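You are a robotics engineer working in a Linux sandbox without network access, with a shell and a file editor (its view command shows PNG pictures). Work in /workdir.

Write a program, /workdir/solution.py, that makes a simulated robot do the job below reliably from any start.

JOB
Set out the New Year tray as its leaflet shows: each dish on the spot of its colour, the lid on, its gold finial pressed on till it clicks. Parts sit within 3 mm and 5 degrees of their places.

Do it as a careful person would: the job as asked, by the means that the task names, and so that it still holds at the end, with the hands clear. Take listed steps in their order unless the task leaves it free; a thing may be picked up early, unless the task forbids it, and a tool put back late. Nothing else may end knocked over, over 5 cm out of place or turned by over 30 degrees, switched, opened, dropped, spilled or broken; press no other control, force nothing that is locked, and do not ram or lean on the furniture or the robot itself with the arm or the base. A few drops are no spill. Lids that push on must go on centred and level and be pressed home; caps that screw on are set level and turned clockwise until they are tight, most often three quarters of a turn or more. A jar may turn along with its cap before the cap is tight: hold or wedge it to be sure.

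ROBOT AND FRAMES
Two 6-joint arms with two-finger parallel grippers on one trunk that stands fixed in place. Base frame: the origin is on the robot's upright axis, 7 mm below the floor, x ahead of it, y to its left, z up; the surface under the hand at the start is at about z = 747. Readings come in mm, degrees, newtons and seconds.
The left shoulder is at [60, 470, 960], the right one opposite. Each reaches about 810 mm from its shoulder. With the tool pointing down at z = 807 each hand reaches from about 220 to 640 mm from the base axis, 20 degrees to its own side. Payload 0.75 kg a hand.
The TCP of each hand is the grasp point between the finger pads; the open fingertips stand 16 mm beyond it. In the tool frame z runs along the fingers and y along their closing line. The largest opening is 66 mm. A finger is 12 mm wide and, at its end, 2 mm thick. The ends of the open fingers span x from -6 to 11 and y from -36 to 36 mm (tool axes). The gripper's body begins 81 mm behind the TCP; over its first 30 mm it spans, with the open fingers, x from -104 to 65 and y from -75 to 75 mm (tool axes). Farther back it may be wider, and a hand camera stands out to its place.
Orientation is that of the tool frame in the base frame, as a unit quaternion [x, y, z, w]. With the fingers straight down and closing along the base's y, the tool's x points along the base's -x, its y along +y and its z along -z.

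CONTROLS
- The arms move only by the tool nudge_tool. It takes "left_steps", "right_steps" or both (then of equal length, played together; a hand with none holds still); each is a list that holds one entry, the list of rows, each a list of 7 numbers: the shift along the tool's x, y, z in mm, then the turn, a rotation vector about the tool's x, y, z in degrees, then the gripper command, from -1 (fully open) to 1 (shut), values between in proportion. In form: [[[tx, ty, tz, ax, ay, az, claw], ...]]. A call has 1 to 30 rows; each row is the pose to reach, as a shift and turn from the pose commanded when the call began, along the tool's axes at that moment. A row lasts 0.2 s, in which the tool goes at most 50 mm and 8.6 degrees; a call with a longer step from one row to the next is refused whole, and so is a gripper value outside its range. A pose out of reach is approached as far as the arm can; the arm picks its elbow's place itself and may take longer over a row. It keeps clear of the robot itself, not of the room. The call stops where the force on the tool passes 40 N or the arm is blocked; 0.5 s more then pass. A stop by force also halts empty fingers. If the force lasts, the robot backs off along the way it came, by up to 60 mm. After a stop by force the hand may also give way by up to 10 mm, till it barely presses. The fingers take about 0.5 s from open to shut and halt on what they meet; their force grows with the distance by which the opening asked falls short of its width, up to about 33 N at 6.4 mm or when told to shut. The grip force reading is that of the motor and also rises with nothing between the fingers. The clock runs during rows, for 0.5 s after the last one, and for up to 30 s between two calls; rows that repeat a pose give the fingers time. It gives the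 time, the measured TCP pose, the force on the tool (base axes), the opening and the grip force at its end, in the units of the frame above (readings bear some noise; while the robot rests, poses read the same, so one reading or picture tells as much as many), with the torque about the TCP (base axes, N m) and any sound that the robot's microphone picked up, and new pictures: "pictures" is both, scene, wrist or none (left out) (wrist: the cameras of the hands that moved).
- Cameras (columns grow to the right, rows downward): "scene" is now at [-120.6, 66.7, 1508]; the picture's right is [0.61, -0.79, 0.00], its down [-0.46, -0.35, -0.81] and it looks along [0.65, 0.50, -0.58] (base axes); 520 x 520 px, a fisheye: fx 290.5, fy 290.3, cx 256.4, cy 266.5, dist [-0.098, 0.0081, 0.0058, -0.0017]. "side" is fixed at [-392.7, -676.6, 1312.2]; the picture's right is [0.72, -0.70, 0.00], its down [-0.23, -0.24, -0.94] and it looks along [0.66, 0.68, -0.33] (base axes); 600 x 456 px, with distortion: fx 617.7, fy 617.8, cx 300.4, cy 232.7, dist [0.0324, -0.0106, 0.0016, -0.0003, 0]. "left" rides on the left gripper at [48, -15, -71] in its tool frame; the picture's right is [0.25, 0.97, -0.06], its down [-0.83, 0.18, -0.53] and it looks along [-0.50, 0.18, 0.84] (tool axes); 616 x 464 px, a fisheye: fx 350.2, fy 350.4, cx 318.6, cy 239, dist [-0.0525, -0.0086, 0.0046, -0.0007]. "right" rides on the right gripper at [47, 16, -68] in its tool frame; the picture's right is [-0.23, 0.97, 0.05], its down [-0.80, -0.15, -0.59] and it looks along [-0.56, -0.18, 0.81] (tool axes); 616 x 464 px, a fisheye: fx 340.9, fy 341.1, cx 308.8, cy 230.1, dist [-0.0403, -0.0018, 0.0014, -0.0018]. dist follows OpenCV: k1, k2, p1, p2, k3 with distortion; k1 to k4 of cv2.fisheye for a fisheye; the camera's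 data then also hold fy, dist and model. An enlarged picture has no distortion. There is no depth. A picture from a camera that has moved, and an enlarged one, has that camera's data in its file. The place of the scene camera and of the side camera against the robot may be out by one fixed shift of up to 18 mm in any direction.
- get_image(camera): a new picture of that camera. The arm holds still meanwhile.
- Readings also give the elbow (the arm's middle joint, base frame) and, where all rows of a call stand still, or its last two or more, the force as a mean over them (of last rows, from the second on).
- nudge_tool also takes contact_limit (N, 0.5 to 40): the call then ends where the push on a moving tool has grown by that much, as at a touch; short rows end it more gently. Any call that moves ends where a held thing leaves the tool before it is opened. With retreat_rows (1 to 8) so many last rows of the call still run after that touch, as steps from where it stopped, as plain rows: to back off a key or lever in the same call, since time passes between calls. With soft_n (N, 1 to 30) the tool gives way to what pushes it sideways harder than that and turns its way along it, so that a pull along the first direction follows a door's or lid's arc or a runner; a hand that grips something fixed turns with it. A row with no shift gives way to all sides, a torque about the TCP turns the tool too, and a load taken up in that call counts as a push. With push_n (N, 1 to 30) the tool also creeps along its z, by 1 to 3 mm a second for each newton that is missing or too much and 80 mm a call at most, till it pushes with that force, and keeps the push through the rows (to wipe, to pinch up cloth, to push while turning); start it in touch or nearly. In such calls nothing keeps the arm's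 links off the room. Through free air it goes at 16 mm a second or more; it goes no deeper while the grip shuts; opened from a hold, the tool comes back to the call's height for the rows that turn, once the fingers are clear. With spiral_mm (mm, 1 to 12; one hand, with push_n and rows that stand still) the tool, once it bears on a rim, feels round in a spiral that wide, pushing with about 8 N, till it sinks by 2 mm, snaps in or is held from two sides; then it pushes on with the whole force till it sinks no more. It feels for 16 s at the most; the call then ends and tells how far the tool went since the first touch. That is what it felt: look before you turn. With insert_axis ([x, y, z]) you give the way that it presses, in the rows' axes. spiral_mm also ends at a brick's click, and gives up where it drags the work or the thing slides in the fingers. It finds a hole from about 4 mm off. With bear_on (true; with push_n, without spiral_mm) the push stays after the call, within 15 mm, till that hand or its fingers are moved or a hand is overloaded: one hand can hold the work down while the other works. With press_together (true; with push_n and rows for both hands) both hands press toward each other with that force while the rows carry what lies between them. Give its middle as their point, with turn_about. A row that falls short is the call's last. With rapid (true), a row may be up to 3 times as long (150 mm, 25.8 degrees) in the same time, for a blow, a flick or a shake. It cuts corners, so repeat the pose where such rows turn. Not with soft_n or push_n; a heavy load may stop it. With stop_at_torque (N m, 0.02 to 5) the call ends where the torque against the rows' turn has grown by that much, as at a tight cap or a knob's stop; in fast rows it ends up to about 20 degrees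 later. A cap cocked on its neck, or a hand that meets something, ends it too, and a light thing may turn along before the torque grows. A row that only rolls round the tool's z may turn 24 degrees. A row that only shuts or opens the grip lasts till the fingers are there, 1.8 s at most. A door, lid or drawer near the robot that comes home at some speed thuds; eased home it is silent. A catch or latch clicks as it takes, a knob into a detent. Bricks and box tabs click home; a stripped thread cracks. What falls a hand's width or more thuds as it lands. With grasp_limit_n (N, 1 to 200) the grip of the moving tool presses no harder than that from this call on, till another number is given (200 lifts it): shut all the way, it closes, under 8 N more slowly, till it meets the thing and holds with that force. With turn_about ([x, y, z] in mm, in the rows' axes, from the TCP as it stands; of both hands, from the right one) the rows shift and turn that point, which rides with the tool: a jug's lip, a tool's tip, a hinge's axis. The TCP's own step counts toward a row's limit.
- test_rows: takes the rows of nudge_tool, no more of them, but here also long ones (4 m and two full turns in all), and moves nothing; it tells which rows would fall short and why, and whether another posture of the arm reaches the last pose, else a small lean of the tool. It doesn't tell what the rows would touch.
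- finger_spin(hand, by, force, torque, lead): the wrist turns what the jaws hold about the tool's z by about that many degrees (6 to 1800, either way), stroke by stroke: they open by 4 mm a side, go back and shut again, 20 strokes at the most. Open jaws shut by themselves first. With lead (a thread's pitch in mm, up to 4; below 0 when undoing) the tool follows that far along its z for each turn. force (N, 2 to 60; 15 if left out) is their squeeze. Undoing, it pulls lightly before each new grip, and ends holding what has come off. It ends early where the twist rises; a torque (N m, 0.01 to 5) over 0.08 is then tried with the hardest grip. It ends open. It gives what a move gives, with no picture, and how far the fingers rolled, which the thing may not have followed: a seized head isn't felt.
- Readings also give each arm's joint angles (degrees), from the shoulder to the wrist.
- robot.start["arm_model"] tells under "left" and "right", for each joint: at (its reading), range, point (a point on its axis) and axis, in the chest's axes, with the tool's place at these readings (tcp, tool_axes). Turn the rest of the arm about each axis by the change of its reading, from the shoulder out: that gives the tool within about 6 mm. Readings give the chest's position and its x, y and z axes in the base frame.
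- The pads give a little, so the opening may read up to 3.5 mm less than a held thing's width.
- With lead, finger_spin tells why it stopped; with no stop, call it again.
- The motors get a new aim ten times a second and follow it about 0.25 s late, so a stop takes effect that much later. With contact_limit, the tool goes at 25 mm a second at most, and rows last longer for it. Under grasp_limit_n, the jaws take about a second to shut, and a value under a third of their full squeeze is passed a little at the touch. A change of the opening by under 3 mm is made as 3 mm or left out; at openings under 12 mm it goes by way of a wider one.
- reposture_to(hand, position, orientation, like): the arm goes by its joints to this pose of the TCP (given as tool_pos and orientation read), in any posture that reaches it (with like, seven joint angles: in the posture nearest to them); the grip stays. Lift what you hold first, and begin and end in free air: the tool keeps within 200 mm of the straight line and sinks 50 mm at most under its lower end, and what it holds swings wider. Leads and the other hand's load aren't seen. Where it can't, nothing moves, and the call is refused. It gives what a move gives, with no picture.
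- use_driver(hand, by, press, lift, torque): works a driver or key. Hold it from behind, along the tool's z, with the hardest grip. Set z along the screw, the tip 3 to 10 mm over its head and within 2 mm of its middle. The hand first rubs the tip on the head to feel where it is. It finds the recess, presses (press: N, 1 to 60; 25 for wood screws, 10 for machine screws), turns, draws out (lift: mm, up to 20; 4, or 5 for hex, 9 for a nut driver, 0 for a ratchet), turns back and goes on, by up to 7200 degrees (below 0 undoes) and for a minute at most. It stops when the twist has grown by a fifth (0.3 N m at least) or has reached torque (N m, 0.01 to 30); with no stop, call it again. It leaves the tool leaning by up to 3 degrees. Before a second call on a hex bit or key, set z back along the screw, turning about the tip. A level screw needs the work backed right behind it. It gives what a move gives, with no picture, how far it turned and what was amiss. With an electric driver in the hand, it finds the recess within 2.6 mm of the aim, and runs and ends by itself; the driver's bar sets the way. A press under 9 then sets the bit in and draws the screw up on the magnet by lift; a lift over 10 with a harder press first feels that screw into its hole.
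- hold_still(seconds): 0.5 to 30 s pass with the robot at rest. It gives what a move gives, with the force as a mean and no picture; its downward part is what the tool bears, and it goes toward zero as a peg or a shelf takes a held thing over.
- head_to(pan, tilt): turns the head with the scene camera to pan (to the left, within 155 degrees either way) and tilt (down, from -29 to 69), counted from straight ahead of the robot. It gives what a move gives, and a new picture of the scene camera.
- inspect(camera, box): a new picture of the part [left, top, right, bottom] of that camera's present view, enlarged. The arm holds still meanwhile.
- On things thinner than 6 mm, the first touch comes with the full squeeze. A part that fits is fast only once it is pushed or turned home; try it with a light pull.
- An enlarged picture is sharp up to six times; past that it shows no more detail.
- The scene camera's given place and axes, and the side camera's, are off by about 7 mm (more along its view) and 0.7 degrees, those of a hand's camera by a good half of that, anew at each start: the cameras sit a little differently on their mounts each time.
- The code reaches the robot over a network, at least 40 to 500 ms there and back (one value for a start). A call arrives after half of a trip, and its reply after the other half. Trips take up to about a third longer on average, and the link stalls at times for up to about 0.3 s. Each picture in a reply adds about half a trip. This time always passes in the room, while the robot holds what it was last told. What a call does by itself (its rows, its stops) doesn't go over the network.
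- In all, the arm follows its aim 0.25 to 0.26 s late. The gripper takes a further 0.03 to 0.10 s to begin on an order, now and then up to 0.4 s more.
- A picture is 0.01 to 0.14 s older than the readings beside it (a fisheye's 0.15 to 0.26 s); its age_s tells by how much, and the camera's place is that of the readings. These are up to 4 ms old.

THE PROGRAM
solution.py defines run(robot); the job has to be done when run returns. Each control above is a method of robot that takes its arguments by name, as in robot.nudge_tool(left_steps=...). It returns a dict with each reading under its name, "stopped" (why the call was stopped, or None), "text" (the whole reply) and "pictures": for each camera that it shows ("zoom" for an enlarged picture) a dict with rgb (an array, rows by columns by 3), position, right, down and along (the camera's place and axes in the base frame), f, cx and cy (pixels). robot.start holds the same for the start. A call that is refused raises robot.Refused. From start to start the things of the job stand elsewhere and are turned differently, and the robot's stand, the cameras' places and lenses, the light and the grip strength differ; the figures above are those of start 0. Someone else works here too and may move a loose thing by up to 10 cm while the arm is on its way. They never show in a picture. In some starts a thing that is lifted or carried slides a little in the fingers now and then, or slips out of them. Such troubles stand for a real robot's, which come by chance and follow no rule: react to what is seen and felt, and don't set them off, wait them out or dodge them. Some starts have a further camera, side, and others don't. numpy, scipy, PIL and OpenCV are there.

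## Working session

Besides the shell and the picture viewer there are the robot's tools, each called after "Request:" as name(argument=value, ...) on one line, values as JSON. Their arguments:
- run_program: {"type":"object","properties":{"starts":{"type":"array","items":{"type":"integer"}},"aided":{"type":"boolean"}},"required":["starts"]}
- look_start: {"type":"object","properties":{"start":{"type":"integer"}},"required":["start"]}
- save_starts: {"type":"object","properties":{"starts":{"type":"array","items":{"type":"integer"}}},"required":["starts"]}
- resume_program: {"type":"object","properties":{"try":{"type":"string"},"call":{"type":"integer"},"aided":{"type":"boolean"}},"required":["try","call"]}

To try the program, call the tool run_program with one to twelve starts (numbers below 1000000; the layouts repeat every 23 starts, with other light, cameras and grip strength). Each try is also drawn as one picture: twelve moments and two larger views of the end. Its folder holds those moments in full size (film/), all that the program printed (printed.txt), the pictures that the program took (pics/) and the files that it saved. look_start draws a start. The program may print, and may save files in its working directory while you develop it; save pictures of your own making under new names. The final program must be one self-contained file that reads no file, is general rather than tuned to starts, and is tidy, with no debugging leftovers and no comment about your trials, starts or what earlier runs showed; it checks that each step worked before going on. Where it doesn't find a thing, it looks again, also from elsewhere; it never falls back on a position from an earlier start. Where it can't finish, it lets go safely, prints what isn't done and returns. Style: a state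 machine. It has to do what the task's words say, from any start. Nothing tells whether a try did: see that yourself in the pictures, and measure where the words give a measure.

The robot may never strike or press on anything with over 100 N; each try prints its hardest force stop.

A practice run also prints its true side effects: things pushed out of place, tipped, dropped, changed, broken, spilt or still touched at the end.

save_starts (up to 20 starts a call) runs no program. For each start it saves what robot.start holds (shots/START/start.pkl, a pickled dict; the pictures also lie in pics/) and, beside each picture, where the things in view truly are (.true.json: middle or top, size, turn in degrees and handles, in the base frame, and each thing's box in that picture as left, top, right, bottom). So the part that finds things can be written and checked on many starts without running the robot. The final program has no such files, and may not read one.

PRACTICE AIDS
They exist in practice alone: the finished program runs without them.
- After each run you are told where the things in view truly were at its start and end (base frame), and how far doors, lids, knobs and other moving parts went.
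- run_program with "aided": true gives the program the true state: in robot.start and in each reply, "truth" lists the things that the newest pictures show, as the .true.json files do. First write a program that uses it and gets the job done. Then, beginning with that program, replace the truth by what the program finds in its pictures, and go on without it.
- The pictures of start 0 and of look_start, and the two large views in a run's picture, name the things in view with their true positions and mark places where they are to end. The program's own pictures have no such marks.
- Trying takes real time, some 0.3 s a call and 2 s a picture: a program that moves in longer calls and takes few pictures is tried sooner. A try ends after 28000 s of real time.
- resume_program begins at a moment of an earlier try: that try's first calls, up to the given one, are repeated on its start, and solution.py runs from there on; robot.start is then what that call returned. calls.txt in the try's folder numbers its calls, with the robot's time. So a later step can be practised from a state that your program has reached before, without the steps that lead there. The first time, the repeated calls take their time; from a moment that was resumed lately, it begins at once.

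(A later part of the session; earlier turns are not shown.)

View /workdir/exp/m1.png

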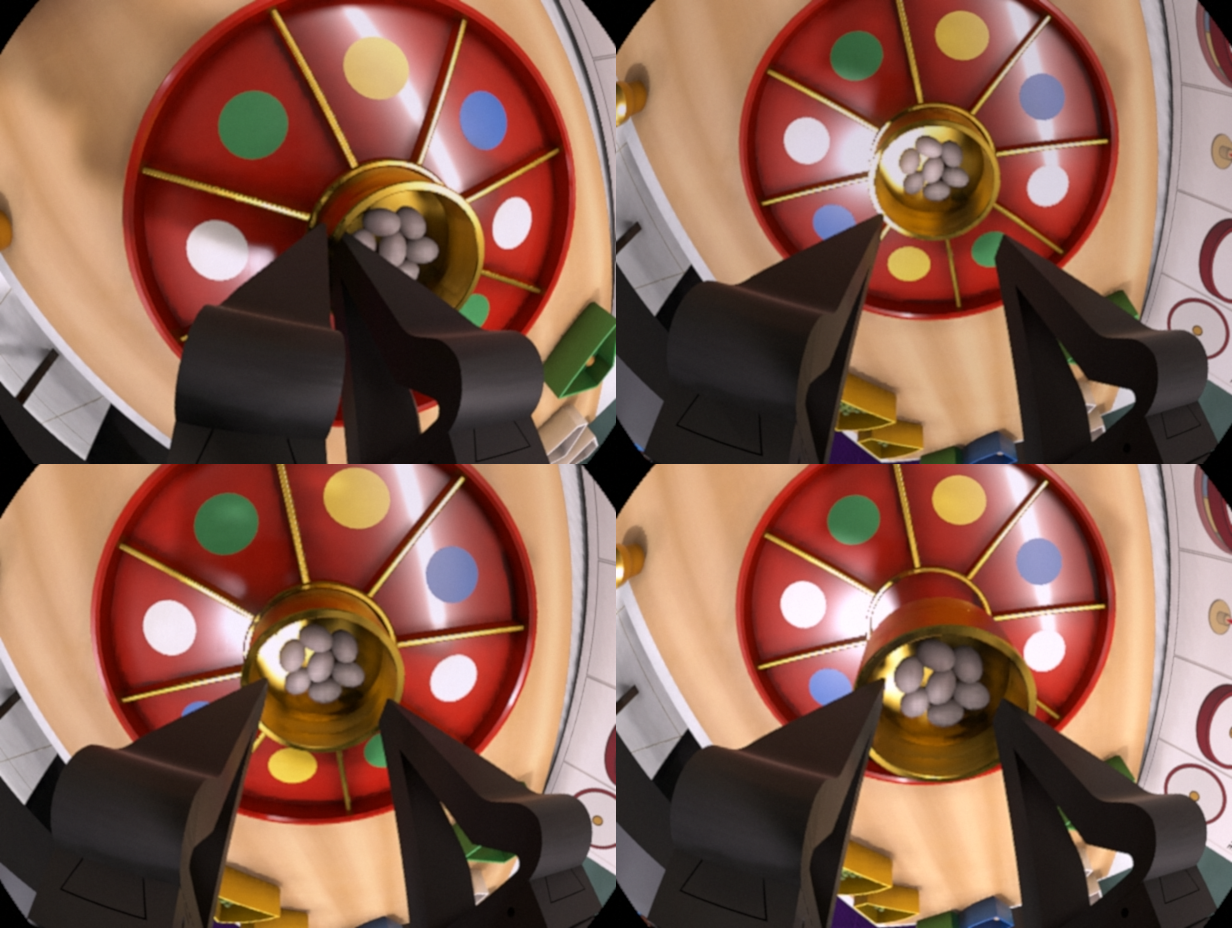

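View /workdir/exp/m2.png

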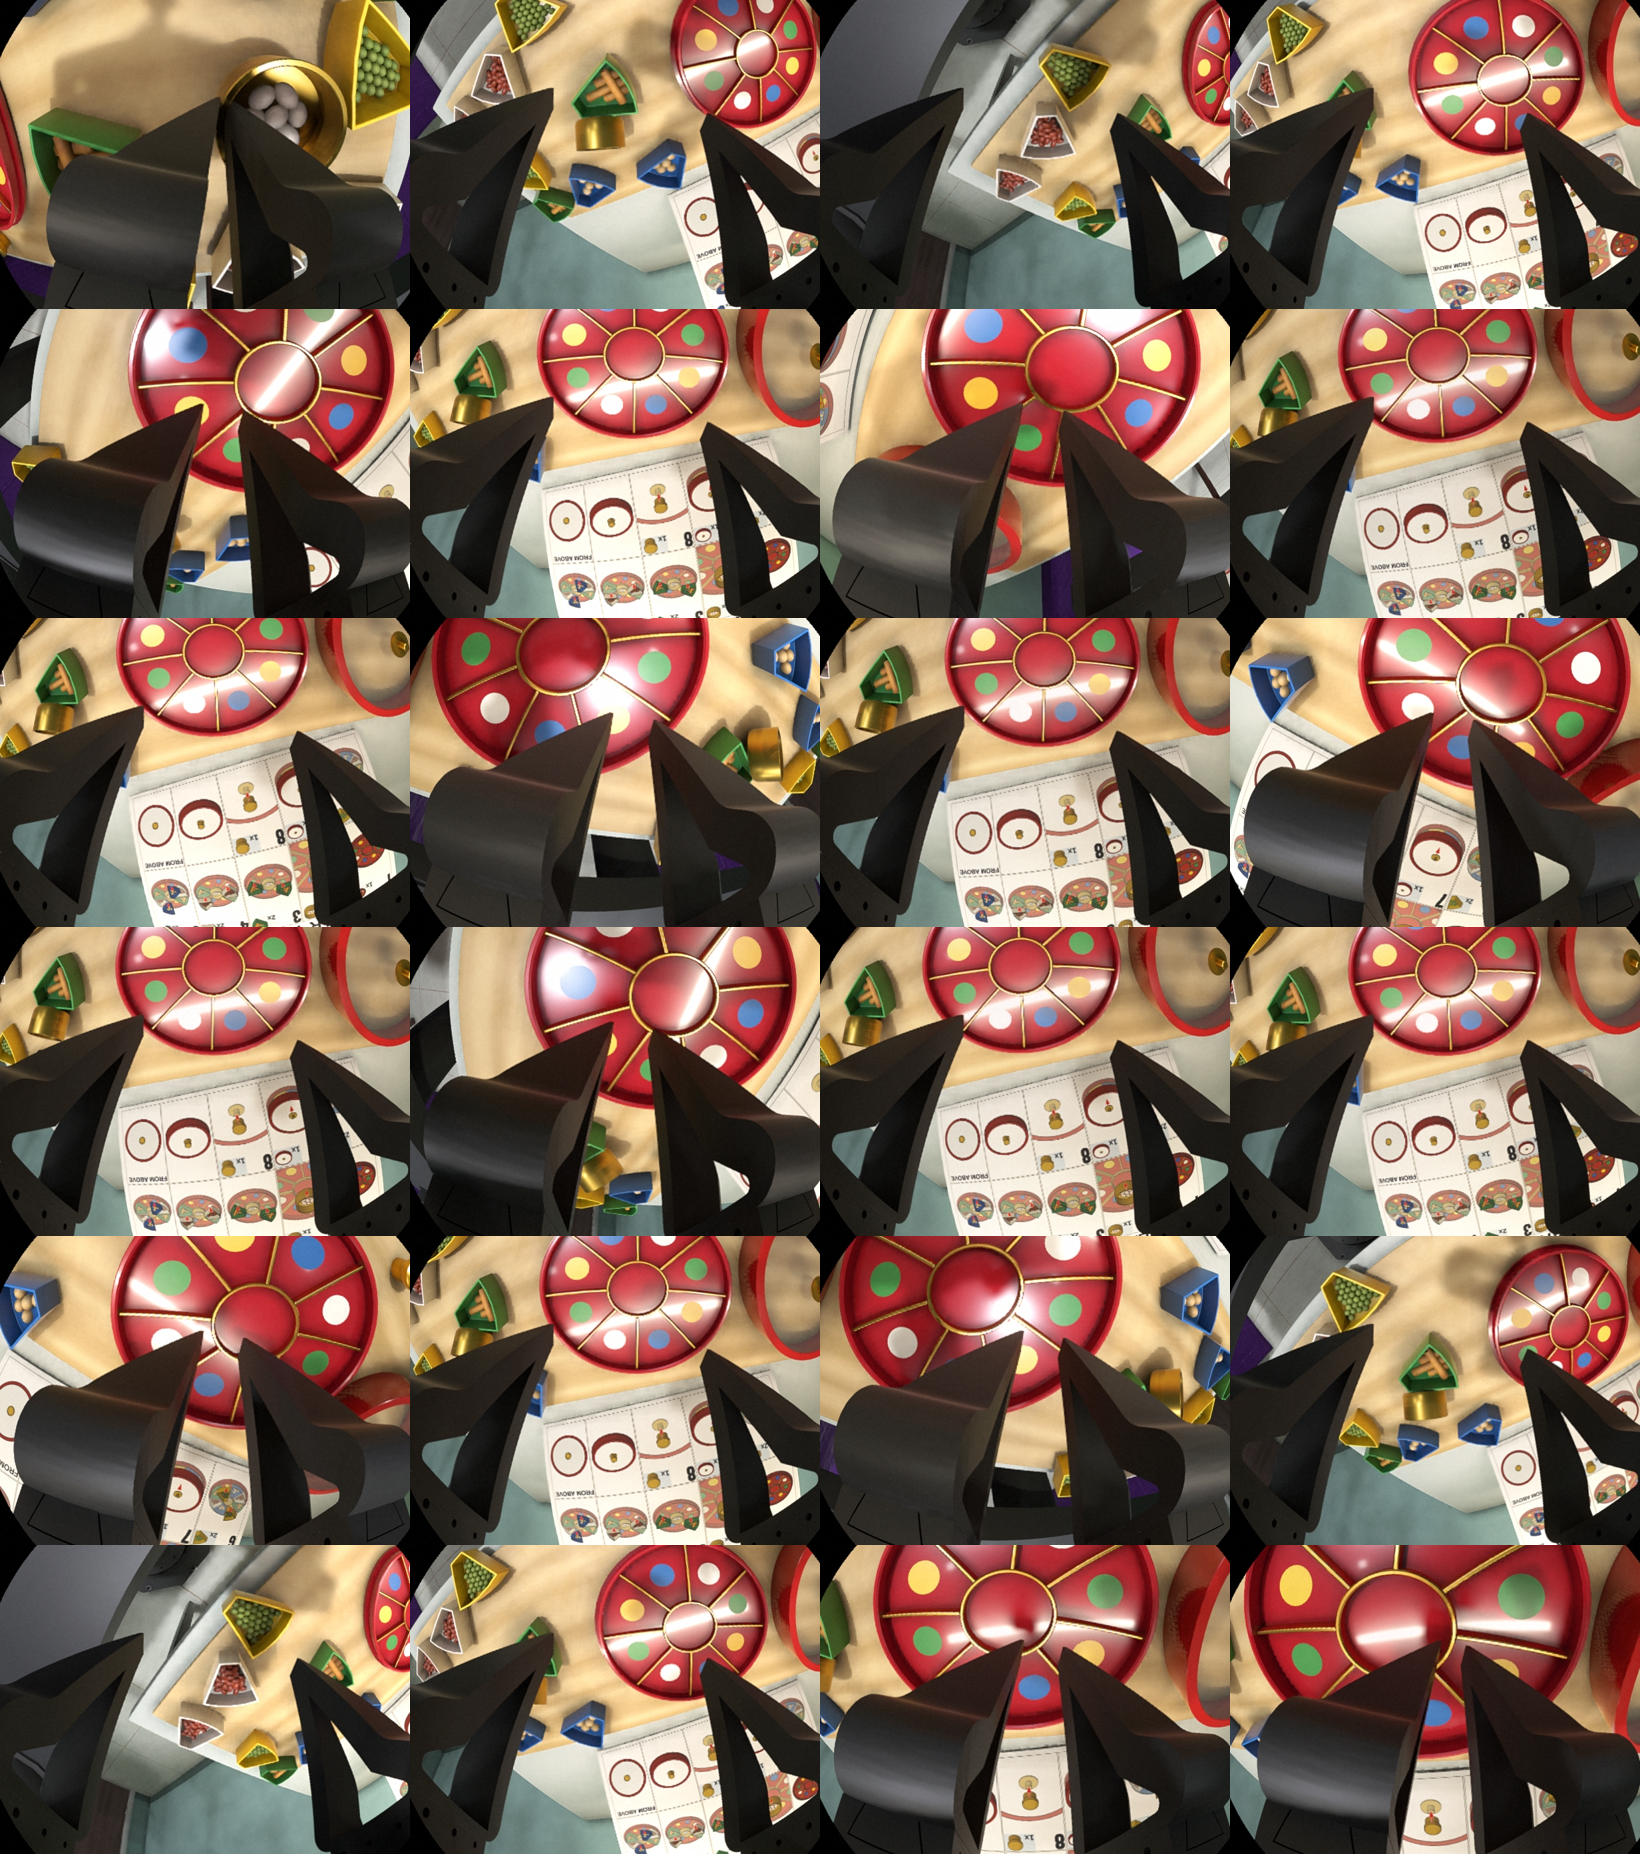

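```bash
cd /workdir && cat src/e_table.py
```

```text
# ---------------------------------------------------------------- the things on the table

WORK_ZONE = (200, 800), (-300, 810)
TABLE_HEIGHT = 752.0
ON_ITS_SIDE = 70.0
COLOURS = {"green": (0.26, 0.51, 0.23), "white": (0.36, 0.33, 0.31),
           "blue": (0.18, 0.30, 0.52), "yellow": (0.54, 0.40, 0.06)}
WALLS = {"dish": np.vstack([loop_edges(inset(DISH_CORNERS, depth) + z * UP)[:, :3]
                            for depth, z in ((WALL, 24), (WALL, 27), (WALL, 30), (0, 30))]),
         "cup": np.vstack([circle(CUP_RADIUS - CUP_WALL) + z * UP for z in (22, 26, 30)])}
WANTED = Counter({("lid", ""): 1, ("cup", ""): 1, **{("dish", colour): 2 for colour in COLOURS}, ("finial", ""): 1})


def colour_misfits(samples):
    """Within what distance of each of the named colours most of the samples lie."""
    hues = samples / (samples.sum(1, keepdims=True) + 1e-6)
    return np.quantile(norm(hues[:, None] - np.array(list(COLOURS.values())), axis=2), 0.65, axis=0)


def shared_out(misfits, times):
    """Names for patches of colour, each name used so many times."""
    return [list(COLOURS)[k // times] for k in linear_sum_assignment(np.repeat(misfits, times, 1))[1]]


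def colour_of(view, part, others):
    """The colour of a dish's walls. The other parts have none to tell them apart, but the cup has to be golden."""
    if part.kind not in WALLS:
        return ""
    walls = part.outer(WALLS[part.kind])
    walls = walls[view.shows(walls)]
    for other in (part, *others):
        walls = walls[~other.hides(walls, view.camera[:3, 3])]
    if len(walls) < 10:
        return "unseen"
    misfits = colour_misfits(view.colours(walls))
    if part.kind == "cup":
        return "" if misfits[list(COLOURS).index("yellow")] < 0.27 else "other"
    return list(COLOURS)[misfits.argmin()] if misfits.min() < 0.2 else "other"


def right_way_round(view, part):
    """The pose of a part that may lie on its side. Its outline hardly tells foot from mouth, but only the foot is plain."""
    middle = DISH_HEIGHT / 2 * UP
    facing = unit(part.inner(view.camera[:3, 3]) - middle)[2]
    face = part.outer(np.pad(disc(17), ((0, 0), (0, 1))) + (1 + np.sign(facing)) * middle)
    face = face[view.shows(face)]
    if part.kind not in WALLS or tilt_of(part.frame) < ON_ITS_SIDE or abs(facing) < 0.25 or len(face) < 30:
        return part.frame
    colours = view.colours(face)
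    usual = np.median(colours, 0)
    plain = np.quantile(norm(colours - usual, axis=1), 0.8) < 0.18 * norm(usual)
    return part.frame @ pose(part.height * UP, turn([180, 0, 0])) if plain == (facing > 0) else part.frame


def disc(radius, across=11):
    points = grid(*[np.linspace(-radius, radius, across)] * 2)
    return points[norm(points, axis=1) <= radius]


def zone_places(height, spacing):
    return grid(*[np.arange(low, high, spacing) for low, high in WORK_ZONE], [height])


def find_tray(view):
    """The empty tray, its scale chosen so that it stands at about the height of the table."""
    eye, found = view.camera[:3, 3], []
    for scale in (0.9, 0.95, 1.0, 1.05, 1.1):
        tray = Part("tray", np.eye(4), scale)
        for frame in view.search(tray, zone_places(TABLE_HEIGHT, 6), 1):
            ray = np.r_[unit(frame[:3, 3] - eye), 0, 0, 0]
            found.append((view.fit([tray.at(frame)], spread(3, 3, 1, 3) + 30 ** 2 * np.outer(ray, ray)), tray))
    fit, tray = max(found, key=lambda pair: pair[0].match)
    if fit.match < 0.55:
        return None
    ratio = (TABLE_HEIGHT - eye[2]) / (fit.frame[2, 3] - eye[2])
    return replace(tray, frame=pose(eye + ratio * (fit.frame[:3, 3] - eye), fit.frame[:3, :3]), scale=ratio * tray.scale)


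class Table:
    """The tray, the board, the leaflet and the loose parts, as they were last seen."""

    def __init__(self, view, tray):
        self.tray, self.scale, self.level = tray, tray.scale, tray.frame[2, 3]
        self.parts, self.lost = [], {}
        patch = np.pad(disc(0.6 * SPOT_RADIUS), ((0, 0), (0, 1))) + TRAY_FLOOR * UP
        self.spots = shared_out([colour_misfits(view.colours(tray.outer(patch + SPOT_CIRCLE * bearing(45 * k))))
                                 for k in range(8)], 2)
        self.board = self.leaflet = self.order = None

    def find_fixture(self, view, kind, offsets, doubt):
        """The board or the leaflet, at about one of these offsets from the tray."""
        model = Part(kind, np.eye(4), 1.0)
        fits = [view.fit([model.at(frame)], doubt) for frame in view.search(model, self.tray.frame[:3, 3] + offsets, 4)]
        fit = max(fits, key=lambda fit: fit.match, default=None)
        return model.at(fit.frame) if fit and fit.match > 0.35 else None

    def find_board(self, view):
        offsets = grid(np.arange(-120, 120, 5), np.arange(-270, 270, 5), [-BOARD_THICKNESS])
        self.board = self.find_fixture(view, "board", offsets, spread(8, 6, 0.6, 1.5))

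    def read_leaflet(self, view):
        """Find the leaflet behind the tray, and read the order of the dishes from its steps 3 to 6."""
        offsets = grid(np.arange(110, 330, 6), np.arange(-200, 200, 6), [-5])
        self.leaflet = self.find_fixture(view, "leaflet", offsets, spread(10, 6, 1.5, 2))
        if self.leaflet:
            page, patch, misfits = self.leaflet.frame @ PAGE, np.pad(disc(8), ((0, 0), (1, 0))), []
            paper = np.median(view.colours(moved(page, patch + [0, -100, PAGE_ROWS[0] + 15])), 0)
            for step in range(2, 6):
                icon = patch + [0, PAGE_COLUMNS[step % 5 + 1] + 14, PAGE_ROWS[step // 5] - 13]
                misfits.append(colour_misfits(view.colours(moved(page, icon)) / paper))
            dishes = [("dish", colour) for colour in shared_out(np.square(misfits), 1)]
            self.order = [("cup", ""), *dishes, ("lid", ""), ("finial", "")]

    def having(self, kind, colour=""):
        return [part for part in self.parts if (part.kind, part.colour) == (kind, colour)]

    def besides(self, *parts):
        return [other for other in (self.tray, *self.parts) if other not in parts]

    def obstacles(self, part):
        return [*filter(None, (self.board, self.leaflet)), *self.besides(part)]

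    def missing(self):
        return WANTED - Counter((part.kind, part.colour) for part in self.parts)

    def lose(self, part):
        """Take note that a part is no longer where it was."""
        self.parts.remove(part)
        self.lost[part.kind, part.colour] = part

    def places(self, part):
        """The poses in which a part would be in its place."""
        floor = raised(self.tray.frame, TRAY_FLOOR * self.scale)
        if part.kind == "dish":
            return [floor @ upright(SLOT_CIRCLE * self.scale * bearing(45 * k), 45 * k)
                    for k, colour in enumerate(self.spots) if colour == part.colour]
        if part.kind == "finial":
            return [raised(lid.frame, FLANGE_TOP * self.scale) for lid in self.having("lid") if self.in_place(lid)]
        return [floor]

    def sits_at(self, part, place):
        offset = inv(place) @ part.frame
        return (norm(offset[:2, 3]) < 4 and abs(offset[2, 3]) < 2.5 and tilt_of(offset) < 4
                and (part.kind != "dish" or abs(yaw_of(offset)) < 6))

    def in_place(self, part):
        return any(self.sits_at(part, place) for place in self.places(part))

    def free_places(self, part):
        return [place for place in self.places(part)
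                if not any(self.sits_at(twin, place) for twin in self.having(part.kind, part.colour) if twin is not part)]

    def tray_group(self, *without):
        return [self.tray] + [part for part in self.parts if part not in without and self.in_place(part)]

    def open_steps(self):
        return [step for step in self.order or WANTED if sum(map(self.in_place, self.having(*step))) < WANTED[step]]

    def rested(self, view, part, others, flat):
        """A camera tells distance poorly, so slide the part along the line of sight till it rests on something.

        Standing flat, it needs support under much of its foot; tilted, under any point. On the tray it may
        rest at many heights, so from afar its distance stays in doubt there.
        """
        if flat:
            part = part.at(levelled(part.frame))
        ray = part.frame[:3, 3] - view.camera[:3, 3]
        shifts = np.linspace(-0.08, 0.08, 321)[:, None] * ray
        points = part.hull() + shifts[:, None]
        ground = self.level + TRAY_FLOOR * self.scale * (self.tray.beside(points) < 8)
        if self.board:
            ground -= BOARD_THICKNESS * (self.board.beside(points) > 0)
        for other in others:
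            if other.frame[2, 3] < part.frame[2, 3] + 10 and tilt_of(other.frame) < 4 and other is not self.tray:
                top = other.frame[2, 3] + other.scale * other.shape.columns[0].top
                ground = np.maximum(ground, top * (other.beside(points) < -5))
        gaps, lowest = np.quantile(points[..., 2] - ground, (0.17, 0.05) if flat else (0, 0), axis=1)
        misfits = (gaps ** 2 + lowest ** 2) / 0.5 + (norm(shifts, axis=1) / 40) ** 2
        best, weights = misfits.argmin(), np.exp(misfits.min() - misfits)
        rivals = np.pad(shifts - shifts[best], ((0, 0), (0, 3)))
        doubt = (spread(2, 0.2, 0, 1.5) if flat else spread(5, 4, 3, 3)) + rivals.T * weights @ rivals / weights.sum()
        if norm(ray) > 500 and self.tray.beside(points[best]).min() < -5:
            doubt = doubt + spread(1, 1, 2, 1) + np.pad(np.outer(ray, ray), (0, 3)) / 40 ** 2
        return replace(part, frame=pose(shifts[best] - gaps[best] * UP) @ part.frame, doubt=doubt)

    def measure(self, view, part, doubt, tries=120):
        """Fit a part near its pose; it counts as standing flat unless a free pose fits clearly better."""
        others = self.besides(part)
        free = view.fit([part], doubt, others, tries)
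        flat = view.fit([self.rested(view, part.at(free.frame), others, True)], spread(2, 0.5, 0.4, 2), others, 20)
        standing = self.rested(view, part.at(flat.frame), others, True)
        level = abs(flat.frame[2, 3] - standing.frame[2, 3]) + part.radius * np.radians(tilt_of(flat.frame)) < 3.5
        if level and flat.match > (0.85 if tilt_of(free.frame) < 5 else 0.95) * free.match:
            return flat, standing
        if norm(free.frame[:3, 3] - view.camera[:3, 3]) < 300:
            return free, replace(part, frame=free.frame, doubt=spread(2, 2, 1.5, 1.5))
        return free, self.rested(view, part.at(free.frame), others, False)

    def confirm(self, view):
        """Follow the tray and the known parts; forget those that are no longer where they were."""
        group = self.tray_group()
        for doubt, tries in ((spread(3, 1, 0.3, 2), 120), (spread(40, 1, 0.3, 6), 3000)):
            fit = view.fit(group, doubt, self.besides(*group), tries)
            if fit.match > 0.5:
                break
        else:
            return False
        shift(group, upright([*fit.frame[:2, 3], self.level], yaw_of(fit.frame)))
        view.camera = self.tray.frame @ inv(fit.frame) @ view.camera
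        covered = self.covered()
        for part in [part for part in self.parts if not (covered and part in group and part.kind in ("cup", "dish"))]:
            fit, seen = self.measure(view, part, part.doubt + spread(2, 1, 3, 2), 40)
            drift = view.drift(part, fit.frame)
            if fit.match < 0.55 or colour_of(view, part.at(fit.frame), self.besides(part)) != part.colour:
                self.lose(part)
            elif drift > 7 or (part in group and drift > 3 and not self.in_place(seen)):
                part.frame, part.doubt = seen.frame, seen.doubt
            elif part not in group:
                part.doubt = part.doubt + spread(drift / 3, 0, 0, drift / 3)
        return True

    def covered(self):
        """Whether the lid or a fallen part may hide what is in the tray."""
        above = [part for part in self.parts if part.kind == "lid" or not self.in_place(part)]
        return bool(self.missing().keys() & self.lost) or any(self.tray.beside(part.hull()).min() < -5 for part in above)

    def discover(self, view):
        """Look for the missing parts: upright anywhere, then lying any way where they were lost, then tilted anywhere."""
        self.find_standing(view, [0], 0.74)
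        for step in self.missing():
            if step in self.lost:
                self.find_fallen(view, self.lost[step])
        self.find_standing(view, [0, 16], 0.6)

    def find_standing(self, view, leans, least):
        view = view.without([self.leaflet, *self.besides()])
        for kind in ("lid", "cup", "dish", "finial"):
            model, count = Part(kind, np.eye(4), self.scale), [step[0] for step in self.missing().elements()].count(kind)
            found = [self.measure(view, model.at(frame), spread(3, 1, 1, 4) + lean * spread(1.5, 2, 2, 2), 30 + 20 * lean)
                     for lean in leans if count for frame in view.search(model, zone_places(self.level, 5), 2 * count + 3, lean)]
            for fit, part in sorted(found, key=lambda pair: -pair[0].match):
                part.colour = colour_of(view, part, self.besides())
                fresh = view.shows(moved(part.frame, view.outline([part])[:, :3])).mean() > 0.5
                if fit.match > least and fresh and tilt_of(part.frame) < 35 and self.missing()[kind, part.colour]:
                    self.parts.append(part)
                    view.strike(part)

    def find_fallen(self, view, lost):
        others, twins = self.besides(), self.having(lost.kind, lost.colour)

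        def evidence(part, hiding=()):
            known = any(norm(view.pixels(part.middle) - view.pixels(twin.middle)) < 25 for twin in twins)
            return 0 if known or colour_of(view, part, hiding) != lost.colour else view.evidence(part, hiding)

        frames = view.search_fallen(lost, np.r_[lost.frame[:2, 3], self.level + 35] + np.pad(disc(95, 39), ((0, 0), (0, 1))))
        found = [self.measure(view, self.rested(view, lost.at(frame), others, False), spread(3, 5, 3, 3), 60)[1]
                 for frame in likeliest(frames, [evidence(lost.at(frame)) for frame in frames], 6)]
        best = max(found, key=lambda part: evidence(part, others), default=None)
        if best and evidence(best, others) > (0.66 if lost.kind == "finial" else 0.58):
            self.parts.append(best.at(right_way_round(view, best)))

    def free_spots(self, part):
        """Places on the board where the part could be put down, however it is turned."""
        spots = zone_places(self.level, 10)
        spots = spots[self.board.beside(spots) < -0.8 * part.radius] if self.board else spots[:0]
        room = np.min([other.beside(spots) for other in (self.leaflet, *self.besides(part))], 0) - part.radius
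        return spots[room > 4], room[room > 4]


def shift(group, frame):
    """Give the first part of a group a new pose; the rest ride along."""
    change = frame @ inv(group[0].frame)
    for part in group:
        part.frame = change @ part.frame
```

```bash
cd /workdir && cat src/g_plan.py
```

```text
# ---------------------------------------------------------------- planning

# How a kind of part is taken: the width between the fingers, how deep they reach and how far the hand
# leans (each with its cost), how far each finger opens to let go, how many light pushes may help it
# down, and the force with which it may be pressed home.
Handling = namedtuple("Handling", "width depths leans release pushes force")
WALL_LEANS = {0: 0, 13: 0.4, 25: 1.3, 36: 2.8, 46: 4.5, 55: 7.5}
HANDLING = {"dish": Handling(WALL, {10: 0, 7.5: 1}, WALL_LEANS, 2.6, 2, 10),
            "cup": Handling(CUP_WALL, {10: 0}, WALL_LEANS, 2.6, 1, 20),
            "lid": Handling(12, {9.5: 0}, {0: 0, 8: 0.5, 16: 2, 24: 4.5, 34: 12}, 8, 3, 0),
            "finial": Handling(30, {13: 0}, {0: 0, 8: 0.5, 16: 2, 24: 4.5, 36: 12, 50: 20}, 8, 2, 35)}

AMPLE_ROOM = 10.0
TIPPING_RUN_UP, TIPPING_GAP = 18.0, 6.0
# The front and top of the plate that carries the arms, and the corners of the wrist that may meet it.
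PLATE_FRONT, PLATE_TOP = 187.0, 850.0
WRIST_CORNERS = np.r_[grid([-104], [-35, 35], [-92, -125]), grid([65], [-35, 35], [-70, -95]),
                      grid([-35, 35], [-75, 75], [-81]), grid([-35, 35], [-40, 40], [-160])]

# grip is the tool's pose in the part's frame; place is where the part is to stand, unless it is only tipped over.
Move = namedtuple("Move", "cost hand part grip place tipping", defaults=[False])


def grip_sites(kind):
    """Points where the fingers can close, each with the direction along their width and a cost."""
    if kind != "dish":
        radius = CUP_RADIUS - CUP_WALL / 2 if kind == "cup" else 0
        return [(radius * bearing(angle), angle + 90, 0) for angle in np.arange(0, 360 if radius else 180, 15.0)]
    corners = inset(DISH_CORNERS, WALL / 2)
    walls = np.roll(corners, -1, 0) - corners
    return [(corners[k] + share * walls[k], heading(walls[k]), cost) for k, share, cost in (
        (2, 0.5, 0), (3, 0.5, 0), (0, 0.48, 0), (5, 0.52, 0), (0, 0.62, 0.8), (5, 0.38, 0.8), (0, 0.34, 0.8), (5, 0.66, 0.8))]


def grips_of(part):
    """The ways to take a part, and what each costs."""
    handling, grips, costs = HANDLING[part.kind], [], []
    leans = sorted({way * lean for lean in handling.leans for way in (-1, 1)})
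    for (point, yaw, cost), flip, lean, depth in product(grip_sites(part.kind), (0, 180), leans, handling.depths):
        costs.append(cost + handling.depths[depth] + handling.leans[abs(lean)])
        depth = depth * min(part.scale, 1) - 4 * abs(np.sin(np.radians(lean)))
        grips.append(upright(part.scale * point + (part.height - depth / 2) * UP, yaw + flip)
                     @ pose(rotation=turn([0, 180 + lean, 0])) @ pose(depth / 2 / np.cos(np.radians(lean)) * UP - FINGERTIP))
    room = room_inside(part, np.array(grips), WALL + 8)
    return np.array(grips)[room > 0], (costs + 0.1 * np.maximum(3 - room, 0) ** 2)[room > 0]


def hand_at(tools, gap):
    return np.einsum("kij,pj->kpi", tools[:, :3, :3], hand_points(gap), optimize=True) + tools[:, None, :3, 3]


def room_inside(part, grips, gap):
    """How near the finger in a dish comes to the walls other than the one that it grips."""
    if part.kind != "dish":
        return np.full(len(grips), AMPLE_ROOM)
    points, walls = hand_at(grips, gap), side_planes(part.scale * inset(DISH_CORNERS, WALL))
    beyond = points @ walls[:, :3].T + walls[:, 3]
    gripped = abs(grips[:, None, :3, 1] @ walls[:, :3].T) > 0.85
    room = np.maximum(-np.where(gripped, -np.inf, beyond).max(2), points[..., 2] - part.height)
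    inner = (np.where(gripped, beyond, -np.inf).max(2) < 0) & (beyond.max(2) < 20)
    return np.where(inner, room, AMPLE_ROOM).min(1)


def room_for(tools, gap, others):
    """How near the hand comes to other things in each of its poses, up to an ample distance."""
    points, room = hand_at(tools, gap), np.full(len(tools), AMPLE_ROOM)
    owners, numbers = np.nonzero(points[..., 2] < AMPLE_ROOM + max(
        other.frame[2, 3] + other.height for other in others if other.kind != "leaflet"))
    low = points[owners, numbers]
    x, y, z = low.T.copy()
    for other in others:
        if other.kind == "leaflet":
            near = other.clearance(tools[:, :3, 3]) < 170
            room[near] = np.minimum(room[near], other.clearance(points[near]).min(1) - 20)
            continue
        near = z < other.frame[2, 3] + other.height + AMPLE_ROOM
        if other.kind != "board":
            near &= (x - other.frame[0, 3]) ** 2 + (y - other.frame[1, 3]) ** 2 < (other.radius + AMPLE_ROOM) ** 2
        np.minimum.at(room, owners[near], other.clearance(low[near]))
    return room


def reach_costs(hand, tools):
    """How awkward tool poses are for the arm, and the wrist's spin in each."""
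    tools = nudged(tools, -hand.deviation.at(hand.linkage.joints(pose(tools[:, :3, 3].mean(0), DOWN))))
    low, high = (hand.linkage.joints(raised(tools, height)) for height in (0, 55))
    margin = np.minimum(hand.linkage.margin(low), hand.linkage.margin(high))
    costs = 3 * (np.maximum(40 - margin, 0) / 28) ** 2 + (low[:, 3] / 45) ** 2 + np.maximum(15 - margin, 0)
    x, _, z = np.moveaxis(tools[:, :3, :3] @ WRIST_CORNERS.T + tools[:, :3, 3:], 1, 0)
    clear = ((x > PLATE_FRONT) | (z > PLATE_TOP)).all(1)
    return np.where(clear & (margin > 5), costs, np.inf), low[:, 5]


def centred_grip(hand, part):
    """The handiest pose of the tool, in a round part's frame, with the fingers on either side of its middle."""
    grips, costs = grips_of(part)
    grips[:, :3, 3] -= (grips[:, :3, 3] * grips[:, :3, 1]).sum(1, keepdims=True) * grips[:, :3, 1]
    efforts, spins = reach_costs(hand, part.frame @ grips)
    return grips[(costs + efforts + ((spins - hand.joints[5]) / 100) ** 2).argmin()]


class Planner:
    """Finds the easiest way to bring one part to its place, if need be by way of a free spot."""

    def __init__(self, table, hands, part, whim):
        """whim varies the costs, so that a way that has failed is not chosen again and again."""
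        self.table, self.hands, self.part = table, hands, part
        self.others = table.obstacles(part)
        self.width = HANDLING[part.kind].width * part.scale
        self.grips, self.costs = grips_of(part)
        self.costs += min(whim, 3) * np.random.default_rng(whim).random(len(self.costs))

    def ends(self, hand, frames, taking):
        """Costs and wrist spins, by pose and grip, of taking or leaving the part in these poses."""
        if len(frames) > 24:
            return np.concatenate([self.ends(hand, some, taking) for some in (frames[:24], frames[24:])], 1)
        tools = (np.asarray(frames)[:, None] @ self.grips).reshape(-1, 4, 4)
        costs, spins = reach_costs(hand, tools)
        if tilt_of(frames[0]) > 4:
            costs = np.maximum(costs, reach_costs(hand, np.vstack([levelled(frame) @ self.grips for frame in frames]))[0])
        able = np.isfinite(costs)
        if taking:
            room = room_for(tools[able], self.width + 8, self.others)
            costs[able] += np.where(room > 0, 0.15 * np.maximum(5 - room, 0) ** 2, np.inf)
        else:
            room = room_for(tools[able], self.width + 2 * HANDLING[self.part.kind].release, self.others)
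            costs[able] += np.where(room > -5.5, 0.12 * np.maximum(2 - room, 0) ** 2, np.inf)
        return costs.reshape(len(frames), -1), spins.reshape(len(frames), -1)

    def view_costs(self, hand):
        """A camera that looks straight into the cup can hardly tell its tilt."""
        eyes = unit((self.grips @ hand.mount)[:, :3, 3] - self.part.height * UP)
        return 0.05 * np.maximum(33 - np.degrees(np.arccos(eyes[:, 2])), 0) if self.part.kind == "cup" else 0

    def legs(self, starts, goals):
        """The best move for each pair of a start and a goal, by start and goal."""
        totals = []
        for hand in self.hands:
            (taking, before), (leaving, after) = self.ends(hand, starts, True), self.ends(hand, goals, False)
            costs = self.costs + self.view_costs(hand)
            totals.append(taking[:, None] + leaving + costs + ((before[:, None] - after) / 200) ** 2)
        totals = np.concatenate(totals, -1)
        return [[Move(costs.min(), self.hands[costs.argmin() // len(self.grips)], self.part,
                      self.grips[costs.argmin() % len(self.grips)], goal) for costs, goal in zip(row, goals)] for row in totals]

    def goals(self):
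        yaws = [0] if self.part.kind == "dish" else range(0, 360, 15)
        return [place @ upright([0, 0, 0], yaw) for place in self.table.free_places(self.part) for yaw in yaws]

    def direct(self):
        return cheapest(self.legs([self.part.frame], self.goals())[0])

    def stopovers(self):
        """Poses on free spots of the board, within both arms' reach if possible, and what the lack of room costs at each."""
        spots, room = self.table.free_spots(self.part)
        frames, costs = [], []
        while len(spots) and len(frames) < 140:
            stretch = np.max([norm(spots - hand.linkage.shoulder, axis=1) for hand in self.hands], 0)
            best = (np.minimum(room, 16) - 0.08 * stretch).argmax()
            frames += [upright(spots[best], yaw) for yaw in range(0, 360, 30)]
            costs += [0.02 * max(14 - room[best], 0) ** 2] * 12
            far = norm(spots - spots[best], axis=1) > 35
            spots, room = spots[far], room[far]
        return frames, costs

    def indirect(self):
        """The first of two moves, with the cost of both."""
        frames, costs = self.stopovers()
        if not frames:
            return None
        return cheapest(first._replace(cost=first.cost + cheapest(seconds).cost + cost + 3) for first, seconds, cost
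                        in zip(self.legs([self.part.frame], frames)[0], self.legs(frames, self.goals()), costs))

    def aside(self, away):
        """A move that only takes the part from where it is, and keeps it away from a pose."""
        frames, costs = self.stopovers()
        if not frames:
            return None
        return cheapest(move._replace(cost=move.cost + cost) for move, cost in zip(self.legs([self.part.frame], frames)[0], costs)
                        if min(apart(move.place, away), apart(move.place, self.part.frame)) > 100)

    def tip_over(self):
        """A move that starts in front of the top of the rim of a part that lies on its side."""
        part = self.part
        rim = part.outer(part.shape.footprint + part.shape.height * UP)
        start = upright(rim[rim[:, 2].argmax()], heading(part.frame[:3, 2])) @ pose([TIPPING_RUN_UP, 0, -10])
        yaws, leans = grid(range(0, 360, 30), (-25, 0, 25)).T
        tools = start @ upright([0, 0, 0], yaws) @ pose(rotation=turn(np.outer(180 + leans, [0, 1, 0]))) @ pose(-FINGERTIP)
        costs = abs(leans) / 8 + abs(bearing(yaws)[:, 1]) + 4 * tools[:, :3, 2] @ start[:3, 0]
        costs[room_for(tools, TIPPING_GAP, [part, *self.others]) < 2] = np.inf
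        return cheapest(Move(cost, hand, part, inv(part.frame) @ tool, part.frame, True) for hand in self.hands
                        for tool, cost in zip(tools, costs + reach_costs(hand, tools)[0]))

    def resting_place(self, hand, grip):
        """The handiest free spot for the part that the hand holds; None if there is none."""
        frames, costs = self.stopovers()
        if not frames:
            return None
        self.grips = grip[None]
        efforts, spins = self.ends(hand, frames, False)
        costs = costs + efforts[:, 0] + ((spins[:, 0] - hand.joints[5]) / 100) ** 2 + apart(np.array(frames), self.part.frame) / 100
        return frames[costs.argmin()] if costs.min() < np.inf else None


def cheapest(moves):
    return min(filter(None, moves), key=lambda move: move.cost, default=None)


def next_move(table, hands, parts, whim):
    """The best move toward getting one of the parts placed; None if there is none."""
    planners = [Planner(table, hands, part, whim) for part in parts]
    move = cheapest(planner.direct() for planner in planners)
    if move.cost > 3.5:
        move = cheapest([move, *(planner.indirect() for planner in planners)])
    if move.cost > 12:
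        move = cheapest([move, *(planner.tip_over() for planner in planners if tilt_of(planner.part.frame) > ON_ITS_SIDE)])
    if move.cost == np.inf:
        loose = [other for other in table.parts if other not in parts and not table.in_place(other)]
        nearest = [other for other in loose if apart(other.frame, parts[0].frame) < other.radius + parts[0].radius + 15]
        move = cheapest([move, *(Planner(table, hands, other, whim).aside(parts[0].frame) for other in nearest)])
    return move if move.cost < np.inf else None


def route(hand, part, grip, goal):
    """Poses of a held, level part on its way to the goal, bowed toward the shoulder where reach calls for it."""
    shares = np.linspace(0, 1, 25)
    line = np.linspace(part.frame[:3, 3], goal[:3, 3], len(shares))
    inward = np.sin(np.pi * shares)[:, None] * unit((hand.linkage.shoulder - line) * [1, 1, 0])
    spin = yaw_of(inv(part.frame) @ goal)
    for bow, extra in product((0, 40, 80, -60, 130, 200), (0, -360, 360)):
        frames = upright(line + bow * inward, yaw_of(part.frame) + shares * (spin + extra))
        joints = np.array([hand.posture(frame @ grip) for frame in frames])
        if hand.linkage.margin(joints).min() > 3 and abs(np.diff(joints, axis=0)).max() < 60:
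            return frames
    raise Setback(f"there is no way to carry the {part}")
```

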